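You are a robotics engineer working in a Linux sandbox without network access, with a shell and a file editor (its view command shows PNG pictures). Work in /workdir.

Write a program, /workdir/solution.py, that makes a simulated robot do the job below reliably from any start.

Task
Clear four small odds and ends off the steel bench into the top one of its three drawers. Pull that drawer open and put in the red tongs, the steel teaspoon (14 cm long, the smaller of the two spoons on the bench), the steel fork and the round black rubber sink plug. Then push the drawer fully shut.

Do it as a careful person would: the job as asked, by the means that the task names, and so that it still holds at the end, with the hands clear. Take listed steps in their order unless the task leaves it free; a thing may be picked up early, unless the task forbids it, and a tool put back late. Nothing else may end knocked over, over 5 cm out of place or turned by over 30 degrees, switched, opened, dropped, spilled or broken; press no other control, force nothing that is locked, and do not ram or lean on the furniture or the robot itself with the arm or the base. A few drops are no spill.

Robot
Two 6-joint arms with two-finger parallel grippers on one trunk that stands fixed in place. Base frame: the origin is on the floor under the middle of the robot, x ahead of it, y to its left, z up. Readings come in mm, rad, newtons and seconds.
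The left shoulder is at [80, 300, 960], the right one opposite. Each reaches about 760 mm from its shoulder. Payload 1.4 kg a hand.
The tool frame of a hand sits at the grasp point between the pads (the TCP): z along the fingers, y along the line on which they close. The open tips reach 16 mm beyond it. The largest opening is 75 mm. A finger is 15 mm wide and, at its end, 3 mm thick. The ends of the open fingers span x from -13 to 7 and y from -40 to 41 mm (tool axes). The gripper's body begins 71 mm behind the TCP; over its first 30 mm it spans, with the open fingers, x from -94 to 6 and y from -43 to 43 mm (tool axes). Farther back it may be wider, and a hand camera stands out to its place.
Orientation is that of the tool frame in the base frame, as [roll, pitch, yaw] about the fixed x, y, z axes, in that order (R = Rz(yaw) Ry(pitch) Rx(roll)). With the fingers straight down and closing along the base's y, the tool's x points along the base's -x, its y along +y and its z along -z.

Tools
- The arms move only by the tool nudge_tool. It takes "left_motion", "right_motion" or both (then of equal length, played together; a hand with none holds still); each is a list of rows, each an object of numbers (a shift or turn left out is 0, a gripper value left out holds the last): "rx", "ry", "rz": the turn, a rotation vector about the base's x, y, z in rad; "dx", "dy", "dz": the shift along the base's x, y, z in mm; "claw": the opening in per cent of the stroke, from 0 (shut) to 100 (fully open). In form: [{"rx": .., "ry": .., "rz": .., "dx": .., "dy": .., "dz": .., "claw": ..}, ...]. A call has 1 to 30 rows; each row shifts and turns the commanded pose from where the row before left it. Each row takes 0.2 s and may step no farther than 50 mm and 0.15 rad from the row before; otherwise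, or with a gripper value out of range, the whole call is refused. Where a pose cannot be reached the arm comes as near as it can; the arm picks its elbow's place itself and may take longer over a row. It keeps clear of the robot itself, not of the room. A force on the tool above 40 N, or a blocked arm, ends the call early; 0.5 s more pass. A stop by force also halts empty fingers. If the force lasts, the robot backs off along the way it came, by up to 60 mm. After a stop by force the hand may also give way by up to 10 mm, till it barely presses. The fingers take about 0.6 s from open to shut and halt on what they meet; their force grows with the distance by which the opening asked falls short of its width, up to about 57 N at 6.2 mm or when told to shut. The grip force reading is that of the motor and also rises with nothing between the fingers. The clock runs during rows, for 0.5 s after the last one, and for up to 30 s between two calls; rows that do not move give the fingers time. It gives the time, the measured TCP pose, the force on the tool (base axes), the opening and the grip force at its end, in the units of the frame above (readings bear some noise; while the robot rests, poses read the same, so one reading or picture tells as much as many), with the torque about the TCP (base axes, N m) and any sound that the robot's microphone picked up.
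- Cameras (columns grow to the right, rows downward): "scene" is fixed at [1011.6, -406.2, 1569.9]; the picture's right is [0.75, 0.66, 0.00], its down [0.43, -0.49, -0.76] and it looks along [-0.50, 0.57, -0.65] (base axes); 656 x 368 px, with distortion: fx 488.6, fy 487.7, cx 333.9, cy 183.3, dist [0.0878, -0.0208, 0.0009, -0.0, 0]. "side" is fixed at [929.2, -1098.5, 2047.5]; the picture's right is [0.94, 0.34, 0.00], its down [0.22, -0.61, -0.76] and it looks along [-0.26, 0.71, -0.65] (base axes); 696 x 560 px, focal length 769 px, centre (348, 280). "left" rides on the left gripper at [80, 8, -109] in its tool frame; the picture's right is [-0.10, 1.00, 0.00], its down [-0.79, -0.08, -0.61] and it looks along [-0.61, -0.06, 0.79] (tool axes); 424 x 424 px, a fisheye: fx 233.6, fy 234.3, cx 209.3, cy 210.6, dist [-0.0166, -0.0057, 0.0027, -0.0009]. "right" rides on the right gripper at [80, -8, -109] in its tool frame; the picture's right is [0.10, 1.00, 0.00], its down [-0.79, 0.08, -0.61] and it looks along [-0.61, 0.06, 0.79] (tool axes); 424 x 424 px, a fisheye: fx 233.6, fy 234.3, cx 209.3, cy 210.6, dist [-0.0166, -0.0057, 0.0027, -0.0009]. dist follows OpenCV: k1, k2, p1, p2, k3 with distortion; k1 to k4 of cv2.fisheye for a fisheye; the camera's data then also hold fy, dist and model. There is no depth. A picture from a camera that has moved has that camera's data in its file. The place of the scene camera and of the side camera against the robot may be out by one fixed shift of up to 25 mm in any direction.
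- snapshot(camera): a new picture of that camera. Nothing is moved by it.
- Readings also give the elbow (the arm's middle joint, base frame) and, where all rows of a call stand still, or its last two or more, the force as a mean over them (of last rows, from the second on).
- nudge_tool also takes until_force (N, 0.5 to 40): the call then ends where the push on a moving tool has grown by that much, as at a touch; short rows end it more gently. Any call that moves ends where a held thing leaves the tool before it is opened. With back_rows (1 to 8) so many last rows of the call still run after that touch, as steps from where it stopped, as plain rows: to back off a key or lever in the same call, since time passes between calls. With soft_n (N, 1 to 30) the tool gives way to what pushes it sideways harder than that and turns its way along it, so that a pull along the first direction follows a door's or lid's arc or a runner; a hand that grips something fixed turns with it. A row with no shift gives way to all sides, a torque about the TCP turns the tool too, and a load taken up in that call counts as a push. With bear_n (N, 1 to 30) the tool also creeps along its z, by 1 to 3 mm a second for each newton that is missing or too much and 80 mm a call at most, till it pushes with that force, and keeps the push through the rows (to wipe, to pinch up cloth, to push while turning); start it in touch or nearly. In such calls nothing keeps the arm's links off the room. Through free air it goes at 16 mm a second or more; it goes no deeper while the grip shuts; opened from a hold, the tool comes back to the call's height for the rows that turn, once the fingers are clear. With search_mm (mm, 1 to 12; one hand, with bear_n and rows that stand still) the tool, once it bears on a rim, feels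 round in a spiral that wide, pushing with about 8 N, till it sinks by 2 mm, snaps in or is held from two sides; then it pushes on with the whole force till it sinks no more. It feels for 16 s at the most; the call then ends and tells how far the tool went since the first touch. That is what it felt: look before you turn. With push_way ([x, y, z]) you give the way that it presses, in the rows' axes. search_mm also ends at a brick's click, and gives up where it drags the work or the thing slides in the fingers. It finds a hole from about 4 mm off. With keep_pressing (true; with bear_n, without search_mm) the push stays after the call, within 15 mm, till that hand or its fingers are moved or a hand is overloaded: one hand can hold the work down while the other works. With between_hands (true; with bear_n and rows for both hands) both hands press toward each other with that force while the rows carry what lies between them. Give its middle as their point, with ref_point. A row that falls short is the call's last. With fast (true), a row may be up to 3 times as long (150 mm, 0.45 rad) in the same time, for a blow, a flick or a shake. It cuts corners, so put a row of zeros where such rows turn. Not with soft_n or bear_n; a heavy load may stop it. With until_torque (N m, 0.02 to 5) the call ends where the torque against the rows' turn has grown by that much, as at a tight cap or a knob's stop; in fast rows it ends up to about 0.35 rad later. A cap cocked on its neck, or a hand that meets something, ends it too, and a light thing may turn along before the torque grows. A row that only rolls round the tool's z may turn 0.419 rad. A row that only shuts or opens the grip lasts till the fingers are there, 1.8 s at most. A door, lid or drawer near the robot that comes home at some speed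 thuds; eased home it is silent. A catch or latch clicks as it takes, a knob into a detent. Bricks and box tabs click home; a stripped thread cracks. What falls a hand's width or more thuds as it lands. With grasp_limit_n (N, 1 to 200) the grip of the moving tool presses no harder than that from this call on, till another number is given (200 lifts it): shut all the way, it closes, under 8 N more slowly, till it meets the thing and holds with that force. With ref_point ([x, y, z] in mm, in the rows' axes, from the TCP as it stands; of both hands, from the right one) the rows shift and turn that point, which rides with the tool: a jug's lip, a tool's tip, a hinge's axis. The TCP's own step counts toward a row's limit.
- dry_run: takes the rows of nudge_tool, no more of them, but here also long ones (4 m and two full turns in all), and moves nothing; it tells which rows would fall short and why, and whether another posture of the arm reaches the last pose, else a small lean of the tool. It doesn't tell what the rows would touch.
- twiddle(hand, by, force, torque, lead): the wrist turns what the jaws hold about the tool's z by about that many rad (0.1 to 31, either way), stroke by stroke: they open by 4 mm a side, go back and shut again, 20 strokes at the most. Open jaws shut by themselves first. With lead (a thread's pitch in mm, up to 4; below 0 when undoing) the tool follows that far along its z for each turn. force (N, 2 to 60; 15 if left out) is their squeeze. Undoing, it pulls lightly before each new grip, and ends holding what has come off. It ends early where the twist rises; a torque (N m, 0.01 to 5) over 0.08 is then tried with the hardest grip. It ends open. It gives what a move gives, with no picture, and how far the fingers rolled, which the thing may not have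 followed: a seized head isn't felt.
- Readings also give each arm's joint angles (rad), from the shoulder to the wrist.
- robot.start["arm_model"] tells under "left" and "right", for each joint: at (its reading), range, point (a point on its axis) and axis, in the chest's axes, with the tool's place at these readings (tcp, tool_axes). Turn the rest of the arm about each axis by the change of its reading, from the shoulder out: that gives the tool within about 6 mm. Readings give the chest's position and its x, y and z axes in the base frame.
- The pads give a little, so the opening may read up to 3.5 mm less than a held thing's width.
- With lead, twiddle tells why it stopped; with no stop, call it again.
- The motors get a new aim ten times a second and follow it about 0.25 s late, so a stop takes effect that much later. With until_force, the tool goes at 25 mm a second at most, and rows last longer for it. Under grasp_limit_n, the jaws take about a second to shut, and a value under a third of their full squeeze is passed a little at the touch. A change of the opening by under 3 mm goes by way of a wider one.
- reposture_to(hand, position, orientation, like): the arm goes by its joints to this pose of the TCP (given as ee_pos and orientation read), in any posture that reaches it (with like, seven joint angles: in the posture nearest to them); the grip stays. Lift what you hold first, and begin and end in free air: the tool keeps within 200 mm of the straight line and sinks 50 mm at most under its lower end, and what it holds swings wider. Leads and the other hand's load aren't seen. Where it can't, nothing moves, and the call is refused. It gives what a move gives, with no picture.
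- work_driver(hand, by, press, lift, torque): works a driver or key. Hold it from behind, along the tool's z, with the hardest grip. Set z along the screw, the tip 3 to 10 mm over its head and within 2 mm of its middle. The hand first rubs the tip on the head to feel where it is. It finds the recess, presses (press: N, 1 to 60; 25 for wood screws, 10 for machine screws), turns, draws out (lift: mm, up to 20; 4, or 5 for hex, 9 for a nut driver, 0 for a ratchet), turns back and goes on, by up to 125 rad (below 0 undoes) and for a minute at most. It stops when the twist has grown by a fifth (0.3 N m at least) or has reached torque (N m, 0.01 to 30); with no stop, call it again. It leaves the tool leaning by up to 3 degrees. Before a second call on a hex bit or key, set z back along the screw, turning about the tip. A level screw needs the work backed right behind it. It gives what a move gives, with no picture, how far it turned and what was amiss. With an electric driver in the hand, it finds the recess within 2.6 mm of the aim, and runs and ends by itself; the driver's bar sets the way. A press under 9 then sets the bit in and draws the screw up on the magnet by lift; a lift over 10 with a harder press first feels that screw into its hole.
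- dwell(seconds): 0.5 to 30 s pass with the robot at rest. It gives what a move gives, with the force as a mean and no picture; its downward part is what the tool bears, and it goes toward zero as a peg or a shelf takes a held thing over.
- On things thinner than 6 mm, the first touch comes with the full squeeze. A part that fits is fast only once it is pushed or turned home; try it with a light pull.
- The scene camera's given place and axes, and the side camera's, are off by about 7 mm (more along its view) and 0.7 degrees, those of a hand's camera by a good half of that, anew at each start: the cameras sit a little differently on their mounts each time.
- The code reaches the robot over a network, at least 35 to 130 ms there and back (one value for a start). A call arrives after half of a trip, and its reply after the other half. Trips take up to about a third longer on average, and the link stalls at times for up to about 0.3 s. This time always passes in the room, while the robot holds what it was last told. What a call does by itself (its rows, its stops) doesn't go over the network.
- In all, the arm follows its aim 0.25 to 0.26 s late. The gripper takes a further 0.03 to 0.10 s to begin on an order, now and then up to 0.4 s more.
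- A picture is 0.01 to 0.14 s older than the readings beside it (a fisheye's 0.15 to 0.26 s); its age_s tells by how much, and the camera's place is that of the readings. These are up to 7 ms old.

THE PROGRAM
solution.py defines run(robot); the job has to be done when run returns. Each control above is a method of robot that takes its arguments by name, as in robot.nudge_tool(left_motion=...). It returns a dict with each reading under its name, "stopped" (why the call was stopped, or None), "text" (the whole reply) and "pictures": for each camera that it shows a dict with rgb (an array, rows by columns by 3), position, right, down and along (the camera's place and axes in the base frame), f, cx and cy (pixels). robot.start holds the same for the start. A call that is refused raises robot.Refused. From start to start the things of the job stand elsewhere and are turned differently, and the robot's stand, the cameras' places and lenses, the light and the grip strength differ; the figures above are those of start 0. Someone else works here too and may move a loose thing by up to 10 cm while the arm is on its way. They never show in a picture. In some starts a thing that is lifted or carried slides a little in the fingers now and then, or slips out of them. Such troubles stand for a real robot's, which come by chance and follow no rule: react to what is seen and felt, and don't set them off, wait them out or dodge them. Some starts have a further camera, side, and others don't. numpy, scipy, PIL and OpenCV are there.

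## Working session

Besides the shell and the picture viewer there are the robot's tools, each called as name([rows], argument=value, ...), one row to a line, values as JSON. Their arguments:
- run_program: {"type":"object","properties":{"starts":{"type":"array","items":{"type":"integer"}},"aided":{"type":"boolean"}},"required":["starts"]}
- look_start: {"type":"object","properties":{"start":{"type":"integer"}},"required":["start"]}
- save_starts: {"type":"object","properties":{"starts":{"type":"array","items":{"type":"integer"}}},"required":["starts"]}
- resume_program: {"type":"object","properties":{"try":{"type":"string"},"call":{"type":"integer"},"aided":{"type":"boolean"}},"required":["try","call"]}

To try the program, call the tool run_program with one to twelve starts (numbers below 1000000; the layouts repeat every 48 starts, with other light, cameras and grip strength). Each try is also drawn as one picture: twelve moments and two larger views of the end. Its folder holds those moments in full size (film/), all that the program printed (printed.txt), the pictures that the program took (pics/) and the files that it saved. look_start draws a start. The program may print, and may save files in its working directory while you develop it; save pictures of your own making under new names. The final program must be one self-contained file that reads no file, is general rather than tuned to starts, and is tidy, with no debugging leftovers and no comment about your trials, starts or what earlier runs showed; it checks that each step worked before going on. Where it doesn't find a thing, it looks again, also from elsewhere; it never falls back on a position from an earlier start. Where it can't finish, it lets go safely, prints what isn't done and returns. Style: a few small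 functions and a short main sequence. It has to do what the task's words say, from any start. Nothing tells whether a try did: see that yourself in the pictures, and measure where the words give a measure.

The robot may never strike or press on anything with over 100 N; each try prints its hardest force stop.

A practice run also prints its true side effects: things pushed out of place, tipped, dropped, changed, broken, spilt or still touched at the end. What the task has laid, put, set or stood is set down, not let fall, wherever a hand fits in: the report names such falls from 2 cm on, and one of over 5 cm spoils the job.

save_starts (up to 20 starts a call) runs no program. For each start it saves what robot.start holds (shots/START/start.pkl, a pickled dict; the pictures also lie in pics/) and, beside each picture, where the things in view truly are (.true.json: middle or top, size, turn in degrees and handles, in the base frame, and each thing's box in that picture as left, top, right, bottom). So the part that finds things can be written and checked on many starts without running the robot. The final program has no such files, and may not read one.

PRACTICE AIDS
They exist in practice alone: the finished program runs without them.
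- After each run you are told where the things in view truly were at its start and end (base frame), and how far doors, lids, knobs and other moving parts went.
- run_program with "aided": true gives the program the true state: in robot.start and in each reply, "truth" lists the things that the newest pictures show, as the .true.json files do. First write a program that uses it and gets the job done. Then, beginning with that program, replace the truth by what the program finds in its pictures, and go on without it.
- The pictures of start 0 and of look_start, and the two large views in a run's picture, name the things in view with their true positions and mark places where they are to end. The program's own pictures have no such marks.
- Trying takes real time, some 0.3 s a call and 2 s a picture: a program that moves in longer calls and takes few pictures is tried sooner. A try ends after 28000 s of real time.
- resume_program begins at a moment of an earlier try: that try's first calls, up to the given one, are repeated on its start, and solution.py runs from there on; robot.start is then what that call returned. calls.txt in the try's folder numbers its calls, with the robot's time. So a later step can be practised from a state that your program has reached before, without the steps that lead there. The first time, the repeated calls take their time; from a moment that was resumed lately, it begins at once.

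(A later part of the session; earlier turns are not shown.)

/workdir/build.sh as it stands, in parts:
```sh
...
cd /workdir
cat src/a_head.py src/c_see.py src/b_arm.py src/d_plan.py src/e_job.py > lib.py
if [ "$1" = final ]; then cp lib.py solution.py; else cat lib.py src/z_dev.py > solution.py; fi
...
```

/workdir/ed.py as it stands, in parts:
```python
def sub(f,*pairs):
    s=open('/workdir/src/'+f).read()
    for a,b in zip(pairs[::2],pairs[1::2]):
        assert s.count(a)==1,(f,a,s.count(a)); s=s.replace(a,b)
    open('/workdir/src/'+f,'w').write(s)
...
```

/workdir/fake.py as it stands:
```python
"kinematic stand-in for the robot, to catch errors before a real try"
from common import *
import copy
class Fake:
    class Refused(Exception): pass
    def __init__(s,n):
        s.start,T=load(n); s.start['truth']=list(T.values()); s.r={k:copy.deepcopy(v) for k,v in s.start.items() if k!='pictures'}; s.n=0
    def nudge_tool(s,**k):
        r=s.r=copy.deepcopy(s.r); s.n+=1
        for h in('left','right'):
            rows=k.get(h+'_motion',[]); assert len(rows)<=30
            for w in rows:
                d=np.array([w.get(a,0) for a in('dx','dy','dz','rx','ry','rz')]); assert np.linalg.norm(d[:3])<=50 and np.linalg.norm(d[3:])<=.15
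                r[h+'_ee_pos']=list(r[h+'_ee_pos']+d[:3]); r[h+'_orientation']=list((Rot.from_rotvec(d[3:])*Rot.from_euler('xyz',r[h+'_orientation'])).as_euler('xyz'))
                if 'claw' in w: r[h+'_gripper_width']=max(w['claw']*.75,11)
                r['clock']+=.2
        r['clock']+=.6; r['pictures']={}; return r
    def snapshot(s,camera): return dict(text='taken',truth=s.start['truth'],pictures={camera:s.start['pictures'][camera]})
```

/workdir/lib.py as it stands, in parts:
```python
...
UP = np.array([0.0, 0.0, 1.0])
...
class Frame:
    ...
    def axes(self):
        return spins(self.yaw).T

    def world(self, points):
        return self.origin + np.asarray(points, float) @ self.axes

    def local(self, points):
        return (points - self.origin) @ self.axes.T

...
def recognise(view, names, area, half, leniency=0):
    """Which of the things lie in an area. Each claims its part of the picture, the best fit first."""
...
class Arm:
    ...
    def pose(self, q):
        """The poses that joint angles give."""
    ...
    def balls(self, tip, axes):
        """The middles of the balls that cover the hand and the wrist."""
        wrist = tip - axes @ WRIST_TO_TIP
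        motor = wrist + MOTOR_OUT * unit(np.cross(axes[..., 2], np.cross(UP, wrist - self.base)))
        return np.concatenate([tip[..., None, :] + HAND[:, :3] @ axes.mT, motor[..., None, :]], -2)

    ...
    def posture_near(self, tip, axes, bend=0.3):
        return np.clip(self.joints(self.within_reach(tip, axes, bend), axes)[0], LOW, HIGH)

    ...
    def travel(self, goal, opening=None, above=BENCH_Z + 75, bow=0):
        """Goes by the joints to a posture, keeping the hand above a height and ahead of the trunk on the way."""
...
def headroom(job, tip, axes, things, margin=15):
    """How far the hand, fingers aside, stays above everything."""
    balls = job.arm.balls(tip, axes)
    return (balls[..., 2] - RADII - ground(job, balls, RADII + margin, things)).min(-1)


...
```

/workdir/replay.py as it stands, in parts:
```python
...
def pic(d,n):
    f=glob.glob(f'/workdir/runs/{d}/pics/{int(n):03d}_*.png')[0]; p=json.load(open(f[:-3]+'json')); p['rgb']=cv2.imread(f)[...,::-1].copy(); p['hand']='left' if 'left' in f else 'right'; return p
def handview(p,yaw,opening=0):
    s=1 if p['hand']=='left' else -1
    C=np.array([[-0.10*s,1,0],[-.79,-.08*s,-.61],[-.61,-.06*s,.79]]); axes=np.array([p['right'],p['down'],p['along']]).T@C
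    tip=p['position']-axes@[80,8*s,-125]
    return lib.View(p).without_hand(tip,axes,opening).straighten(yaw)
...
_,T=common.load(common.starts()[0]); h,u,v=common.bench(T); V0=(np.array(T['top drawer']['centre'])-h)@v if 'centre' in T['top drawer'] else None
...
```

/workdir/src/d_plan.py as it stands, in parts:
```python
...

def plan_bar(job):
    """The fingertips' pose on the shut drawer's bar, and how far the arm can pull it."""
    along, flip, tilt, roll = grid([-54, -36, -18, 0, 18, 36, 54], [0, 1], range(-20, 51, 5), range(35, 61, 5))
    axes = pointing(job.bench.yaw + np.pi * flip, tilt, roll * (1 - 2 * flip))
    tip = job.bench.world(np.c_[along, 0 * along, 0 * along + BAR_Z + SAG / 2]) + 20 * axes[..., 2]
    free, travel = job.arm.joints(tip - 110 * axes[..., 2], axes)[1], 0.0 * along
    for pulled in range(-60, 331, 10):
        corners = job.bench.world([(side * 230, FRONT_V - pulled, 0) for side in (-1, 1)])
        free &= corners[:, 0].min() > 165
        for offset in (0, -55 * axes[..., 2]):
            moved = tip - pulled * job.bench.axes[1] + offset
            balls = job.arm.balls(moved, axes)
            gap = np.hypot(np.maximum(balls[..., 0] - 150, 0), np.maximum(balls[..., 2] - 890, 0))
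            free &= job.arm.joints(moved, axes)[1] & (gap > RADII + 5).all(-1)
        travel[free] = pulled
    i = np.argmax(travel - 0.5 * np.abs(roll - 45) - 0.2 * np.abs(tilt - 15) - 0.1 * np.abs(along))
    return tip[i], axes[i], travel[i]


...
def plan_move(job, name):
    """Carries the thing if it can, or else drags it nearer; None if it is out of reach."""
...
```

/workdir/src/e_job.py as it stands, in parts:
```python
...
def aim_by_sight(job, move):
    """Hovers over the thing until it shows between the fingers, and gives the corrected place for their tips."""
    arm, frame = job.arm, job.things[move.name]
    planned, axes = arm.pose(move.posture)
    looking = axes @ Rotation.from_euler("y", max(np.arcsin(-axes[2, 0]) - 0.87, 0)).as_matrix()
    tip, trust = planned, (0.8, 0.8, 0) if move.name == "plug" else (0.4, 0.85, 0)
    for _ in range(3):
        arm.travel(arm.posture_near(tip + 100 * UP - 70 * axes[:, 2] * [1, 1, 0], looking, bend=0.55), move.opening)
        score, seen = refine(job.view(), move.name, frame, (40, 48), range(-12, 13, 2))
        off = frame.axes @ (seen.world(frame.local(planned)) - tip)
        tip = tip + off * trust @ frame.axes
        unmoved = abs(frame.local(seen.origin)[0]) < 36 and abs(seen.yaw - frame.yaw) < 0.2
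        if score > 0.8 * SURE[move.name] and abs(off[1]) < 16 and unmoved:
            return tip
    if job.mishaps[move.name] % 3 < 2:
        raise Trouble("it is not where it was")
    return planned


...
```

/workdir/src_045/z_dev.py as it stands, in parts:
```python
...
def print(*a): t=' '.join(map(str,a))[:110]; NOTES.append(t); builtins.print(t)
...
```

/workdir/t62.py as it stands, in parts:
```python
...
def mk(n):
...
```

run_program(starts=[583324,116119,447836,663256,476901,636065,70691,386484,940085,443561,67085,147432])

```text
start 583324: the program ran to its end; ended at 451 s after 173 calls; force stops 0; side effects: none; picture: runs/048_start583324/film.png
truly, at the start (base frame, mm): top drawer middle [810.0, 256.0, 732.0], slid to 0.0 (shut 0.0, open 420.0); tongs middle [730.0, 224.0, 903.0], turned -46.0 degrees; teaspoon middle [723.0, 460.0, 895.0], turned 158.0 degrees; fork middle [733.0, 337.0, 899.0], turned -45.0 degrees; sink plug middle [622.0, 432.0, 899.0], turned 33.0 degrees; glasswasher start button middle [475.0, 404.0, 641.0], slid to -0.0 (shut 0.0, open 2.0); glasswasher program dial middle [285.0, 582.0, 647.0], turned to 0.0 degrees (shut 0.0, open 240.0); spoon middle [502.0, 742.0, 897.0], turned -41.0 degrees; dish brush middle [783.0, 529.0, 908.0], turned 131.0 degrees
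truly, at the end (base frame, mm): top drawer middle [810.0, 256.0, 732.0], slid to -0.0 (shut 0.0, open 420.0); tongs middle [892.0, 314.0, 706.0], turned -30.0 degrees; teaspoon middle [830.0, 228.0, 698.0], turned 133.0 degrees; fork middle [799.0, 203.0, 702.0], turned -46.0 degrees; sink plug middle [702.0, 284.0, 702.0], turned -101.0 degrees
truly, parts that move: top drawer slides from 0 (shut) to 420 (open) mm: 0 at the start, 0 to 309.3 on the way, -0 at the end; glasswasher start button slides from 0 (shut) to 2 (open) mm: -0 at the start, -0 to -0 on the way, -0 at the end; glasswasher program dial turns from 0 (shut) to 240 (open) degrees: 0 at the start, 0 to 0 on the way, 0 at the end; middle drawer slides from 0 (shut) to 420 (open) mm: 0 at the start, 0 to 0 on the way, 0 at the end
With the tongs: it is not where it was
With the fork: the fingers did not get it

start 116119: the program ran to its end; ended at 576 s after 187 calls; force stops 0; side effects: none; picture: runs/048_start116119/film.png
truly, at the start (base frame, mm): top drawer middle [680.0, -244.0, 732.0], slid to 0.0 (shut 0.0, open 420.0); tongs middle [542.0, -207.0, 903.0], turned -145.0 degrees; teaspoon middle [757.0, -228.0, 895.0], turned -112.0 degrees; fork middle [594.0, -279.0, 899.0], turned -137.0 degrees; sink plug middle [723.0, -118.0, 899.0], turned 169.0 degrees; mug middle [672.0, -495.0, 935.0], turned -175.0 degrees; saucepan middle [530.0, -686.0, 937.0], turned -127.0 degrees; saucepan lid middle [580.0, -619.0, 1003.0], turned -127.0 degrees; bench cupboard door middle [249.0, -478.0, 480.0], turned to 0.0 degrees (shut 0.0, open 92.0)
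truly, at the end (base frame, mm): top drawer middle [680.0, -244.0, 732.0], slid to -0.0 (shut 0.0, open 420.0); tongs middle [737.0, -305.0, 706.0], turned -130.0 degrees; teaspoon middle [700.0, -204.0, 698.0], turned -133.0 degrees; fork middle [660.0, -182.0, 702.0], turned -132.0 degrees; sink plug middle [527.0, -296.0, 702.0], turned -17.0 degrees
truly, parts that move: top drawer slides from 0 (shut) to 420 (open) mm: 0 at the start, 0 to 300.5 on the way, -0 at the end; bench cupboard door turns from 0 (shut) to 92 (open) degrees: 0 at the start, 0 to 0 on the way, 0 at the end; middle drawer slides from 0 (shut) to 420 (open) mm: 0 at the start, 0 to 0 on the way, 0 at the end; glasswasher start button slides from 0 (shut) to 2 (open) mm: -0 at the start, -0 to -0 on the way, -0 at the end

start 447836: the program ran to its end; ended at 383 s after 142 calls; force stops 0; side effects: none; picture: runs/048_start447836/film.png
truly, at the start (base frame, mm): top drawer middle [810.0, 114.0, 732.0], slid to 0.0 (shut 0.0, open 420.0); tongs middle [626.0, 110.0, 903.0], turned -53.0 degrees; teaspoon middle [699.0, 303.0, 895.0], turned 174.0 degrees; fork middle [629.0, 219.0, 899.0], turned -41.0 degrees; sink plug middle [480.0, 364.0, 899.0], turned 107.0 degrees; glasswasher program dial middle [285.0, 440.0, 647.0], turned to 0.0 degrees (shut 0.0, open 240.0); glasswasher start button middle [475.0, 263.0, 641.0], slid to -0.0 (shut 0.0, open 2.0); glasswasher power button middle [220.0, 517.0, 641.0], slid to -0.0 (shut 0.0, open 2.0); spoon middle [502.0, 601.0, 897.0], turned -41.0 degrees
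truly, at the end (base frame, mm): top drawer middle [810.0, 114.0, 732.0], slid to 0.0 (shut 0.0, open 420.0); tongs middle [867.0, 142.0, 706.0], turned -21.0 degrees; teaspoon middle [778.0, 63.0, 698.0], turned 135.0 degrees; fork middle [810.0, 81.0, 702.0], turned -40.0 degrees; sink plug middle [803.0, 235.0, 702.0], turned 126.0 degrees; glasswasher start button middle [475.0, 263.0, 641.0], slid to -0.0 (shut 0.0, open 2.0)
truly, parts that move: top drawer slides from 0 (shut) to 420 (open) mm: 0 at the start, 0 to 312.5 on the way, 0 at the end; glasswasher program dial turns from 0 (shut) to 240 (open) degrees: 0 at the start, 0 to 0 on the way, 0 at the end; glasswasher start button slides from 0 (shut) to 2 (open) mm: -0 at the start, -0 to -0 on the way, -0 at the end; glasswasher power button slides from 0 (shut) to 2 (open) mm: -0 at the start, -0 to -0 on the way, -0 at the end; middle drawer slides from 0 (shut) to 420 (open) mm: 0 at the start, 0 to 0 on the way, 0 at the end
The plug was set down in the drawer, but cannot be made out there

start 663256: the program ran to its end; ended at 488 s after 171 calls; force stops 0; side effects: none; picture: runs/048_start663256/film.png
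truly, at the start (base frame, mm): top drawer middle [739.0, 185.0, 732.0], slid to 0.0 (shut 0.0, open 420.0); tongs middle [769.0, 15.0, 903.0], turned -45.0 degrees; teaspoon middle [712.0, 237.0, 895.0], turned 128.0 degrees; fork middle [752.0, 104.0, 899.0], turned -45.0 degrees; sink plug middle [619.0, 185.0, 899.0], turned 75.0 degrees; glasswasher start button middle [404.0, 334.0, 641.0], slid to -0.0 (shut 0.0, open 2.0); glasswasher program dial middle [214.0, 511.0, 647.0], turned to 0.0 degrees (shut 0.0, open 240.0); spoon middle [431.0, 672.0, 897.0], turned -41.0 degrees; glasswasher power button middle [150.0, 588.0, 641.0], slid to -0.0 (shut 0.0, open 2.0); dish brush middle [713.0, 458.0, 908.0], turned 131.0 degrees
truly, at the end (base frame, mm): top drawer middle [739.0, 185.0, 732.0], slid to -0.0 (shut 0.0, open 420.0); tongs middle [834.0, 234.0, 706.0], turned -38.0 degrees; teaspoon middle [738.0, 173.0, 698.0], turned 139.0 degrees; fork middle [751.0, 93.0, 702.0], turned -41.0 degrees; sink plug middle [619.0, 235.0, 702.0], turned -35.0 degrees
truly, parts that move: top drawer slides from 0 (shut) to 420 (open) mm: 0 at the start, 0 to 314.4 on the way, -0 at the end; glasswasher start button slides from 0 (shut) to 2 (open) mm: -0 at the start, -0 to -0 on the way, -0 at the end; glasswasher program dial turns from 0 (shut) to 240 (open) degrees: 0 at the start, 0 to 0 on the way, 0 at the end; glasswasher power button slides from 0 (shut) to 2 (open) mm: -0 at the start, -0 to -0 on the way, -0 at the end; middle drawer slides from 0 (shut) to 420 (open) mm: 0 at the start, 0 to 0 on the way, 0 at the end

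start 476901: the program ran to its end; ended at 1709 s after 568 calls; force stops 5, the hardest at 41 N; side effects: none; picture: runs/048_start476901/film.png
truly, at the start (base frame, mm): top drawer middle [508.0, -654.0, 732.0], slid to 0.0 (shut 0.0, open 420.0); tongs middle [398.0, -528.0, 903.0], turned 13.0 degrees; teaspoon middle [473.0, -714.0, 895.0], turned -167.0 degrees; fork middle [498.0, -605.0, 899.0], turned -180.0 degrees; sink plug middle [648.0, -598.0, 899.0], turned 114.0 degrees; saucepan lid middle [172.0, -848.0, 1003.0], turned -172.0 degrees; saucepan middle [90.0, -860.0, 937.0], turned -172.0 degrees; mug middle [325.0, -825.0, 935.0], turned 140.0 degrees; ramekin middle [-90.0, -800.0, 911.0], turned 180.0 degrees; cereal bowl middle [470.0, -835.0, 922.0], turned -180.0 degrees
truly, at the end (base frame, mm): top drawer middle [508.0, -654.0, 732.0], slid to -0.0 (shut 0.0, open 420.0); tongs middle [358.0, -661.0, 752.0], turned 57.0 degrees; teaspoon middle [604.0, -663.0, 698.0], turned -2.0 degrees; fork middle [508.0, -622.0, 702.0], turned -178.0 degrees; sink plug middle [648.0, -598.0, 899.0], turned 114.0 degrees
truly, parts that move: top drawer slides from 0 (shut) to 420 (open) mm: 0 at the start, 0 to 313.6 on the way, -0 at the end; middle drawer slides from 0 (shut) to 420 (open) mm: 0 at the start, 0 to 0 on the way, 0 at the end; glasswasher start button slides from 0 (shut) to 2 (open) mm: -0 at the start, -0 to -0 on the way, -0 at the end
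With the teaspoon: stopped in row 13 (right hand): the held thing left the tool; the commanded pose is now the measured one
With the tongs: it is not where it was
With the tongs: stopped in row 13 (right hand): the force on the tool passed its limit at 40 N (the readings are from after the stop); the commanded pose is now the measured one
With the tongs: stopped in row 1 (right hand): the arm was blocked (hand on something outside); the commanded pose is now the measured one
With the tongs: it is not where it was
With the tongs: it is not where it was
With the tongs: stopped in row 7 (right hand): the force on the tool passed its limit at 40 N (the readings are from after the stop); the commanded pose is now the measured one
With the tongs: it is not where it was
With the tongs: it is not where it was
With the tongs: stopped in row 1 (right hand): the force on the tool passed its limit at 41 N (the readings are from after the stop); the commanded pose is now the measured one
With the tongs: it is not where it was
With the tongs: it is not where it was
With the tongs: the fingers did not get it
With the search: nothing is in sight and within reach
With the search: nothing is in sight and within reach
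With the tongs: it is not where it was
With the tongs: it is not where it was
With the tongs: stopped in row 1 (right hand): the force on the tool passed its limit at 40 N (the readings are from after the stop); the commanded pose is now the measured one
With the search: nothing is in sight and within reach
At the drawer: the fingers missed the bar
Not done: the tongs could not be confirmed in the drawer
Not done: the plug could not be confirmed in the drawer

start 636065: the program ran to its end; ended at 385 s after 143 calls; force stops 0; side effects: none; picture: runs/048_start636065/film.png
truly, at the start (base frame, mm): top drawer middle [810.0, 185.0, 732.0], slid to 0.0 (shut 0.0, open 420.0); tongs middle [696.0, 131.0, 903.0], turned -35.0 degrees; teaspoon middle [739.0, 295.0, 895.0], turned 148.0 degrees; fork middle [630.0, 296.0, 899.0], turned -45.0 degrees; sink plug middle [480.0, 343.0, 899.0], turned 141.0 degrees; glasswasher start button middle [475.0, 334.0, 641.0], slid to -0.0 (shut 0.0, open 2.0); glasswasher program dial middle [285.0, 511.0, 647.0], turned to 0.0 degrees (shut 0.0, open 240.0); glasswasher power button middle [220.0, 588.0, 641.0], slid to -0.0 (shut 0.0, open 2.0); spoon middle [502.0, 672.0, 897.0], turned -41.0 degrees
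truly, at the end (base frame, mm): top drawer middle [810.0, 185.0, 732.0], slid to -0.0 (shut 0.0, open 420.0); tongs middle [865.0, 223.0, 706.0], turned -34.0 degrees; teaspoon middle [783.0, 161.0, 698.0], turned 135.0 degrees; fork middle [762.0, 130.0, 702.0], turned -43.0 degrees; sink plug middle [668.0, 251.0, 702.0], turned 171.0 degrees
truly, parts that move: top drawer slides from 0 (shut) to 420 (open) mm: 0 at the start, 0 to 316.4 on the way, -0 at the end; glasswasher start button slides from 0 (shut) to 2 (open) mm: -0 at the start, -0 to -0 on the way, -0 at the end; glasswasher program dial turns from 0 (shut) to 240 (open) degrees: 0 at the start, 0 to 0 on the way, 0 at the end; glasswasher power button slides from 0 (shut) to 2 (open) mm: -0 at the start, -0 to -0 on the way, -0 at the end; middle drawer slides from 0 (shut) to 420 (open) mm: 0 at the start, 0 to 0 on the way, 0 at the end
At the drawer: the fingers missed the bar

start 70691: the program ran to its end; ended at 373 s after 155 calls; force stops 1, the hardest at 40 N; side effects: none; picture: runs/048_start70691/film.png
truly, at the start (base frame, mm): top drawer middle [739.0, 256.0, 732.0], slid to 0.0 (shut 0.0, open 420.0); tongs middle [681.0, 174.0, 903.0], turned -45.0 degrees; teaspoon middle [754.0, 312.0, 895.0], turned -71.0 degrees; fork middle [663.0, 263.0, 899.0], turned -45.0 degrees; sink plug middle [518.0, 349.0, 899.0], turned -58.0 degrees; glasswasher start button middle [404.0, 404.0, 641.0], slid to -0.0 (shut 0.0, open 2.0); glasswasher program dial middle [214.0, 582.0, 647.0], turned to 0.0 degrees (shut 0.0, open 240.0); spoon middle [431.0, 742.0, 897.0], turned -41.0 degrees
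truly, at the end (base frame, mm): top drawer middle [739.0, 256.0, 732.0], slid to -0.0 (shut 0.0, open 420.0); tongs middle [851.0, 306.0, 706.0], turned -46.0 degrees; teaspoon middle [724.0, 283.0, 698.0], turned 135.0 degrees; fork middle [752.0, 190.0, 702.0], turned -39.0 degrees; sink plug middle [620.0, 329.0, 702.0], turned -88.0 degrees
truly, parts that move: top drawer slides from 0 (shut) to 420 (open) mm: 0 at the start, 0 to 317.9 on the way, -0 at the end; glasswasher start button slides from 0 (shut) to 2 (open) mm: -0 at the start, -0 to -0 on the way, -0 at the end; glasswasher program dial turns from 0 (shut) to 240 (open) degrees: 0 at the start, 0 to 0 on the way, 0 at the end; middle drawer slides from 0 (shut) to 420 (open) mm: 0 at the start, 0 to 0 on the way, 0 at the end

start 386484: the program ran to its end; ended at 312 s after 121 calls; force stops 0; side effects: none; picture: runs/048_start386484/film.png
truly, at the start (base frame, mm): top drawer middle [739.0, 256.0, 732.0], slid to 0.0 (shut 0.0, open 420.0); tongs middle [549.0, 296.0, 903.0], turned -35.0 degrees; teaspoon middle [646.0, 472.0, 895.0], turned -39.0 degrees; fork middle [649.0, 368.0, 899.0], turned -53.0 degrees; sink plug middle [469.0, 518.0, 899.0], turned 161.0 degrees; glasswasher start button middle [404.0, 404.0, 641.0], slid to -0.0 (shut 0.0, open 2.0); glasswasher program dial middle [214.0, 582.0, 647.0], turned to 0.0 degrees (shut 0.0, open 240.0); spoon middle [431.0, 742.0, 897.0], turned -41.0 degrees
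truly, at the end (base frame, mm): top drawer middle [739.0, 256.0, 732.0], slid to -0.0 (shut 0.0, open 420.0); tongs middle [789.0, 294.0, 706.0], turned -44.0 degrees; teaspoon middle [685.0, 233.0, 698.0], turned -63.0 degrees; fork middle [729.0, 232.0, 702.0], turned -47.0 degrees; sink plug middle [629.0, 335.0, 702.0], turned 121.0 degrees
truly, parts that move: top drawer slides from 0 (shut) to 420 (open) mm: 0 at the start, 0 to 308.2 on the way, -0 at the end; glasswasher start button slides from 0 (shut) to 2 (open) mm: -0 at the start, -0 to -0 on the way, -0 at the end; glasswasher program dial turns from 0 (shut) to 240 (open) degrees: 0 at the start, 0 to 0 on the way, 0 at the end; middle drawer slides from 0 (shut) to 420 (open) mm: 0 at the start, 0 to 0 on the way, 0 at the end

start 940085: the program ran to its end; ended at 330 s after 121 calls; force stops 0; side effects: none; picture: runs/048_start940085/film.png
truly, at the start (base frame, mm): top drawer middle [810.0, 114.0, 732.0], slid to 0.0 (shut 0.0, open 420.0); tongs middle [653.0, 131.0, 903.0], turned -45.0 degrees; teaspoon middle [694.0, 303.0, 895.0], turned -25.0 degrees; fork middle [636.0, 220.0, 899.0], turned -45.0 degrees; sink plug middle [455.0, 385.0, 899.0], turned 154.0 degrees; glasswasher program dial middle [285.0, 440.0, 647.0], turned to 0.0 degrees (shut 0.0, open 240.0); glasswasher start button middle [475.0, 263.0, 641.0], slid to -0.0 (shut 0.0, open 2.0); glasswasher power button middle [220.0, 517.0, 641.0], slid to -0.0 (shut 0.0, open 2.0); spoon middle [502.0, 601.0, 897.0], turned -41.0 degrees
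truly, at the end (base frame, mm): top drawer middle [810.0, 114.0, 732.0], slid to -0.0 (shut 0.0, open 420.0); tongs middle [835.0, 115.0, 706.0], turned -21.0 degrees; teaspoon middle [822.0, 190.0, 698.0], turned -2.0 degrees; fork middle [817.0, 158.0, 702.0], turned -3.0 degrees; sink plug middle [792.0, 248.0, 702.0], turned 174.0 degrees; glasswasher start button middle [475.0, 263.0, 641.0], slid to -0.0 (shut 0.0, open 2.0)
truly, parts that move: top drawer slides from 0 (shut) to 420 (open) mm: 0 at the start, 0 to 301.3 on the way, -0 at the end; glasswasher program dial turns from 0 (shut) to 240 (open) degrees: 0 at the start, 0 to 0 on the way, 0 at the end; glasswasher start button slides from 0 (shut) to 2 (open) mm: -0 at the start, -0 to -0 on the way, -0 at the end; glasswasher power button slides from 0 (shut) to 2 (open) mm: -0 at the start, -0 to -0 on the way, -0 at the end; middle drawer slides from 0 (shut) to 420 (open) mm: 0 at the start, 0 to 0 on the way, 0 at the end

start 443561: the program ran to its end; ended at 401 s after 152 calls; force stops 0; side effects: none; picture: runs/048_start443561/film.png
truly, at the start (base frame, mm): top drawer middle [739.0, 256.0, 732.0], slid to 0.0 (shut 0.0, open 420.0); tongs middle [699.0, 147.0, 903.0], turned -39.0 degrees; teaspoon middle [731.0, 352.0, 895.0], turned -36.0 degrees; fork middle [674.0, 296.0, 899.0], turned 148.0 degrees; sink plug middle [458.0, 400.0, 899.0], turned -42.0 degrees; glasswasher start button middle [404.0, 404.0, 641.0], slid to -0.0 (shut 0.0, open 2.0); glasswasher program dial middle [214.0, 582.0, 647.0], turned to 0.0 degrees (shut 0.0, open 240.0)
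truly, at the end (base frame, mm): top drawer middle [739.0, 256.0, 732.0], slid to -0.0 (shut 0.0, open 420.0); tongs middle [804.0, 281.0, 706.0], turned -21.0 degrees; teaspoon middle [790.0, 183.0, 698.0], turned -37.0 degrees; fork middle [708.0, 221.0, 702.0], turned 134.0 degrees; sink plug middle [686.0, 398.0, 702.0], turned -122.0 degrees
truly, parts that move: top drawer slides from 0 (shut) to 420 (open) mm: 0 at the start, 0 to 306.9 on the way, -0 at the end; glasswasher start button slides from 0 (shut) to 2 (open) mm: -0 at the start, -0 to -0 on the way, -0 at the end; glasswasher program dial turns from 0 (shut) to 240 (open) degrees: 0 at the start, 0 to 0 on the way, 0 at the end; middle drawer slides from 0 (shut) to 420 (open) mm: 0 at the start, 0 to 0 on the way, 0 at the end

start 67085: the program ran to its end; ended at 329 s after 132 calls; force stops 0; side effects: none; picture: runs/048_start67085/film.png
truly, at the start (base frame, mm): top drawer middle [739.0, 256.0, 732.0], slid to 0.0 (shut 0.0, open 420.0); tongs middle [621.0, 224.0, 903.0], turned 136.0 degrees; teaspoon middle [684.0, 441.0, 895.0], turned 153.0 degrees; fork middle [697.0, 259.0, 899.0], turned -43.0 degrees; sink plug middle [436.0, 431.0, 899.0], turned 6.0 degrees; glasswasher start button middle [404.0, 404.0, 641.0], slid to -0.0 (shut 0.0, open 2.0); glasswasher program dial middle [214.0, 582.0, 647.0], turned to 0.0 degrees (shut 0.0, open 240.0); spoon middle [431.0, 742.0, 897.0], turned -41.0 degrees
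truly, at the end (base frame, mm): top drawer middle [739.0, 256.0, 732.0], slid to 0.0 (shut 0.0, open 420.0); tongs middle [773.0, 274.0, 706.0], turned 133.0 degrees; teaspoon middle [774.0, 186.0, 698.0], turned 134.0 degrees; fork middle [735.0, 187.0, 702.0], turned -46.0 degrees; sink plug middle [620.0, 326.0, 702.0], turned -36.0 degrees
truly, parts that move: top drawer slides from 0 (shut) to 420 (open) mm: 0 at the start, 0 to 312.5 on the way, 0 at the end; glasswasher start button slides from 0 (shut) to 2 (open) mm: -0 at the start, -0 to -0 on the way, -0 at the end; glasswasher program dial turns from 0 (shut) to 240 (open) degrees: 0 at the start, 0 to 0 on the way, 0 at the end; glasswasher power button slides from 0 (shut) to 2 (open) mm: -0 at the start, -0 to -0 on the way, -0 at the end; middle drawer slides from 0 (shut) to 420 (open) mm: 0 at the start, 0 to 0 on the way, 0 at the end

start 147432: the program ran to its end; ended at 368 s after 146 calls; force stops 1, the hardest at 40 N; side effects: none; picture: runs/048_start147432/film.png
truly, at the start (base frame, mm): top drawer middle [810.0, 327.0, 732.0], slid to 0.0 (shut 0.0, open 420.0); tongs middle [646.0, 350.0, 903.0], turned -45.0 degrees; teaspoon middle [617.0, 595.0, 895.0], turned 10.0 degrees; fork middle [629.0, 439.0, 899.0], turned -45.0 degrees; sink plug middle [401.0, 568.0, 899.0], turned -10.0 degrees; glasswasher start button middle [475.0, 475.0, 641.0], slid to -0.0 (shut 0.0, open 2.0); glasswasher program dial middle [285.0, 652.0, 647.0], turned to 0.0 degrees (shut 0.0, open 240.0)
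truly, at the end (base frame, mm): top drawer middle [810.0, 327.0, 732.0], slid to -0.0 (shut 0.0, open 420.0); tongs middle [875.0, 349.0, 706.0], turned -47.0 degrees; teaspoon middle [758.0, 312.0, 698.0], turned -46.0 degrees; fork middle [814.0, 298.0, 702.0], turned -44.0 degrees; sink plug middle [697.0, 415.0, 702.0], turned -65.0 degrees
truly, parts that move: top drawer slides from 0 (shut) to 420 (open) mm: 0 at the start, 0 to 323.8 on the way, -0 at the end; glasswasher start button slides from 0 (shut) to 2 (open) mm: -0 at the start, -0 to -0 on the way, -0 at the end; glasswasher program dial turns from 0 (shut) to 240 (open) degrees: 0 at the start, 0 to 0 on the way, 0 at the end; middle drawer slides from 0 (shut) to 420 (open) mm: 0 at the start, 0 to 0 on the way, 0 at the end; glasswasher power button slides from 0 (shut) to 2 (open) mm: -0 at the start, -0 to -0 on the way, -0 at the end
With the plug: the fingers did not get it
```

```bash
cd /workdir && cat q.py; ls runs/048_start476901/pics | grep png | tr '\n' ' ' | cut -c1-1500; echo; sed -n '1,5p' runs/048_start476901/calls.txt | cut -c1-250; for d in runs/*; do n=${d##*start}; if [ $((n%48)) = 21 ]; then echo $d $(grep -c . $d/printed.txt); fi; done
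```

```text
"q.py RUN [n ...]: sheet of an unaided run's hand pictures"
from logs import *
import sys,glob,os
d=sys.argv[1]; fs=[f for f in sorted(glob.glob(f'runs/{d}/pics/*.png')) if ('left' in f or 'right' in f) and '/000_' not in f]
if len(sys.argv)>2: fs=[f for f in fs if int(os.path.basename(f)[:3]) in map(int,sys.argv[2:])]
big=len(fs)<=9
sheet([gamma(cv2.imread(f)[...,::-1],.7) for f in fs],cols=3 if big else 9,size=None if big else (200,200),labels=[os.path.basename(f)[:3] for f in fs])
000_left.png 000_right.png 000_scene.png 000_side.png 004_left.png 010_right.png 012_scene.png 013_side.png 017_right.png 019_right.png 020_right.png 036_right.png 038_right.png 041_right.png 045_right.png 048_right.png 059_right.png 062_right.png 064_right.png 067_right.png 087_right.png 089_right.png 092_right.png 095_right.png 110_right.png 113_right.png 115_right.png 118_right.png 120_right.png 122_right.png 126_right.png 128_right.png 132_right.png 134_right.png 136_right.png 138_right.png 141_right.png 143_right.png 145_right.png 147_right.png 150_right.png 152_right.png 155_right.png 157_right.png 159_right.png 163_right.png 165_right.png 168_right.png 170_right.png 174_right.png 176_right.png 181_right.png 183_right.png 186_right.png 188_right.png 191_right.png 193_right.png 195_right.png 220_right.png 222_right.png 224_right.png 226_right.png 229_right.png 231_right.png 234_right.png 236_right.png 240_right.png 242_right.png 244_right.png 246_right.png 248_right.png 250_right.png 252_right.png 255_right.png 257_right.png 259_right.png 263_right.png 265_right.png 267_right.png 280_right.png 282_right.png 285_right.png 288_right.png 291_right.png 293_right.png 298_right.png 300_right.png 302_right.png 306_right.png 308_right.png 310_right.png 315_right.png 317_right.png 319_right.png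 323_right.png 325_right.png 327_right.png 337_right.png 339_right.png 341_right.png 345_right.png 347_right.png 349_right.png 354_right.png 356_right.png 358_right.png 362_right.png 364_ri

1 1.4 s nudge_tool
2 6.4 s nudge_tool
3 6.4 s snapshot
4 11.2 s nudge_tool
5 12.0 s nudge_tool
runs/011_start117 0
runs/018_start69 1
runs/022_start69 0
runs/029_start261 0
runs/041_start597381 1
runs/042_start597381 4
runs/048_start476901 22
```

View /workdir/runs/048_start476901/film.png

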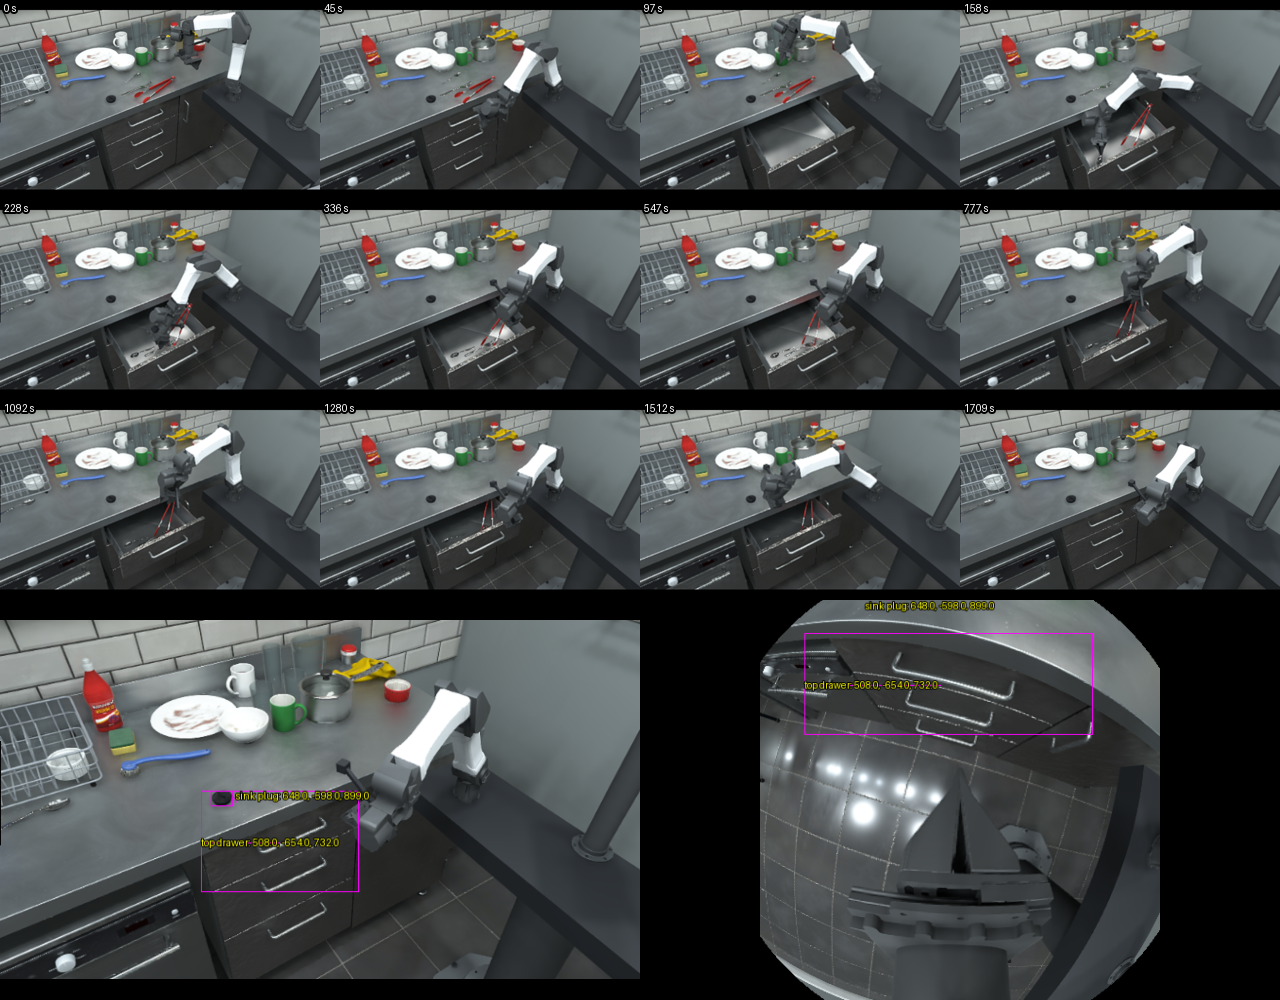

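```bash
cd /workdir && python3 q.py 048_start476901 38 41 45 48 59 62 64 67 110; sed -n '36,70p' runs/048_start476901/calls.txt | tr '\n' ';'; cat runs/041_start597381/printed.txt runs/018_start69/printed.txt| cut -c1-150;  grep -E "==|!|With" runs/042_start597381/notes.txt | cut -c1-200
```

```text
36 109.3 s snapshot;37 111.1 s nudge_tool;38 112.9 s nudge_tool;39 113.7 s nudge_tool;40 122.3 s nudge_tool;41 123.9 s nudge_tool;42 127.0 s nudge_tool;43 128.0 s nudge_tool;44 131.8 s nudge_tool;45 131.9 s snapshot;46 139.3 s nudge_tool;47 139.4 s snapshot;48 141.2 s nudge_tool;49 141.3 s snapshot;50 147.4 s nudge_tool;51 147.5 s snapshot;52 149.0 s nudge_tool;53 150.0 s nudge_tool;54 150.8 s nudge_tool;55 151.5 s nudge_tool;56 153.3 s nudge_tool;57 154.2 s nudge_tool;58 155.0 s nudge_tool;59 158.5 s nudge_tool;60 162.1 s nudge_tool;61 164.9 s nudge_tool;62 167.6 s nudge_tool;63 169.2 s nudge_tool;64 170.0 s nudge_tool;65 172.2 s nudge_tool;66 175.9 s nudge_tool;67 181.3 s nudge_tool;68 181.4 s snapshot;69 184.9 s nudge_tool;70 184.9 s snapshot;With the teaspoon: stopped in row 5 (right hand): the held thing left the tool; the commanded pose is now the measured one
With the teaspoon: stopped in row 11 (right hand): the held thing left the tool; the commanded pose is now the
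```

View /workdir/v/a.png

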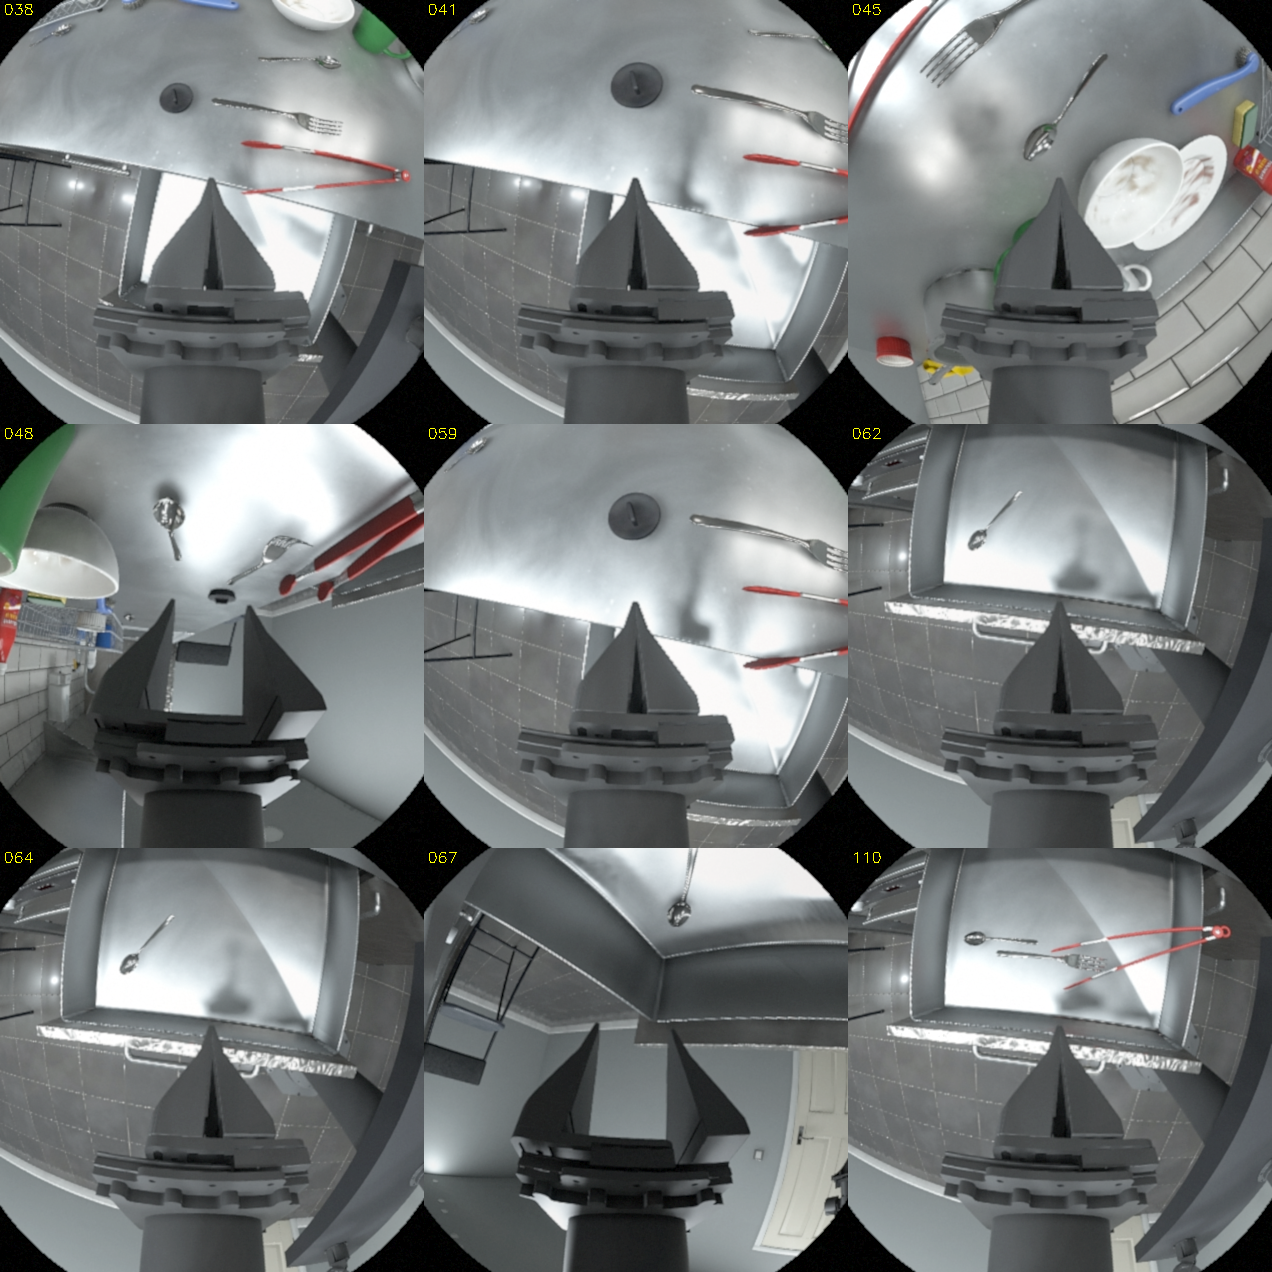

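```bash
cd /workdir && cat > t65.py <<'EOF'
from replay import *
from t62 import mk
d='048_start476901'; job=mk(21); B=job.bench; job.opened=310; A=job.arm
p=pic(d,67); s=-1
C=np.array([[-0.10*s,1,0],[-.79,-.08*s,-.61],[-.61,-.06*s,.79]]); axes=np.array([p['right'],p['down'],p['along']]).T@C
tip=p['position']-axes@[80,8*s,-125]
print('hover tip',B.local(tip).round(),'tilt',np.degrees(np.arccos(-axes[2,2])).round()); print(B.local(A.balls(tip,axes)).round().tolist())
print('tongs tips',B.local(job.things['tongs'].world([(132,36,15),(132,-36,15)])).round())
print('room',[headroom(job,tip+k*axes[:,2]*[1,1,0],axes,job.things).round() for k in (0,20,35,50,70)])
EOF
export OMP_NUM_THREADS=1; timeout 200 python3 t65.py
```

```text
hover tip [-120. -104.  849.] tilt 41.0
[[-15.0, 10.0, 893.0], [-28.0, 19.0, 896.0], [-39.0, -16.0, 927.0], [-71.0, -71.0, 983.0], [-47.0, -48.0, 1020.0], [-115.0, -33.0, 924.0], [-37.0, -92.0, 911.0], [-133.0, -63.0, 953.0], [-55.0, -122.0, 940.0], [-150.0, -93.0, 982.0], [-73.0, -152.0, 968.0], [-114.0, -37.0, 1045.0]]
tongs tips [[ -7.  14. 903.]
 [-23.  84. 903.]]
room [np.float64(-42.0), np.float64(-42.0), np.float64(-12.0), np.float64(-9.0), np.float64(186.0)]
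```

```bash
cd /workdir && cp -r src src_048 && cat > e3.py <<'EOF'
from ed import *
sub('d_plan.py','''def plan_bar(job):''','''def plan_hover(job, tip, axes):
    """A posture for a last look at where the fingertips will go: above it, and as far behind it as there is room."""
    looking = axes @ Rotation.from_euler("y", max(np.arcsin(-axes[2, 0]) - 0.87, 0)).as_matrix()
    places = tip + 100 * UP - np.outer((70, 45, 20, 0), axes[:, 2] * [1, 1, 0])
    room = headroom(job, places, looking + 0 * places[..., None], job.things)
    return job.arm.posture_near(places[np.minimum(room, 6).argmax()], looking, bend=0.55)


def plan_bar(job):''')
sub('e_job.py','''    looking = axes @ Rotation.from_euler("y", max(np.arcsin(-axes[2, 0]) - 0.87, 0)).as_matrix()
''','',
'arm.travel(arm.posture_near(tip + 100 * UP - 70 * axes[:, 2] * [1, 1, 0], looking, bend=0.55), move.opening)',
'arm.travel(plan_hover(job, tip, axes), move.opening)')
EOF
python3 e3.py; ./build.sh; cat >> t65.py <<'EOF'
F=recognise(handview(pic(d,64),B.yaw),['teaspoon'],job.floor,(175,175))['teaspoon']; job.things['teaspoon']=F; print(B.local(F.origin))
for k in range(3):
    job.mishaps['teaspoon']=k; m=plan_move(job,'teaspoon'); t,x=A.pose(m.posture); h=A.pose(plan_hover(job,t,x))
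    print(k,round(m.cost),B.local(t).round(),np.degrees(np.arccos(-x[2,2])).round(),B.local(h[0]).round(),headroom(job,*h,job.things),B.local(A.balls(*h))[:,1].max())
EOF
export OMP_NUM_THREADS=1; timeout 300 python3 t65.py | tail -4
```

```text
1226 lib.py
[-109.85284713 -126.36169591  690.        ]
0 43 [-120. -140.  690.] 39.0 [-120. -140.  790.] 132.53451038430512 -12.780472758770314
1 37 [-120. -140.  690.] 39.0 [-120. -140.  790.] 132.53451038430512 -12.780472758770314
2 52 [-120. -140.  690.] 39.0 [-120. -140.  790.] 132.53451038430512 -12.780472758770314
```

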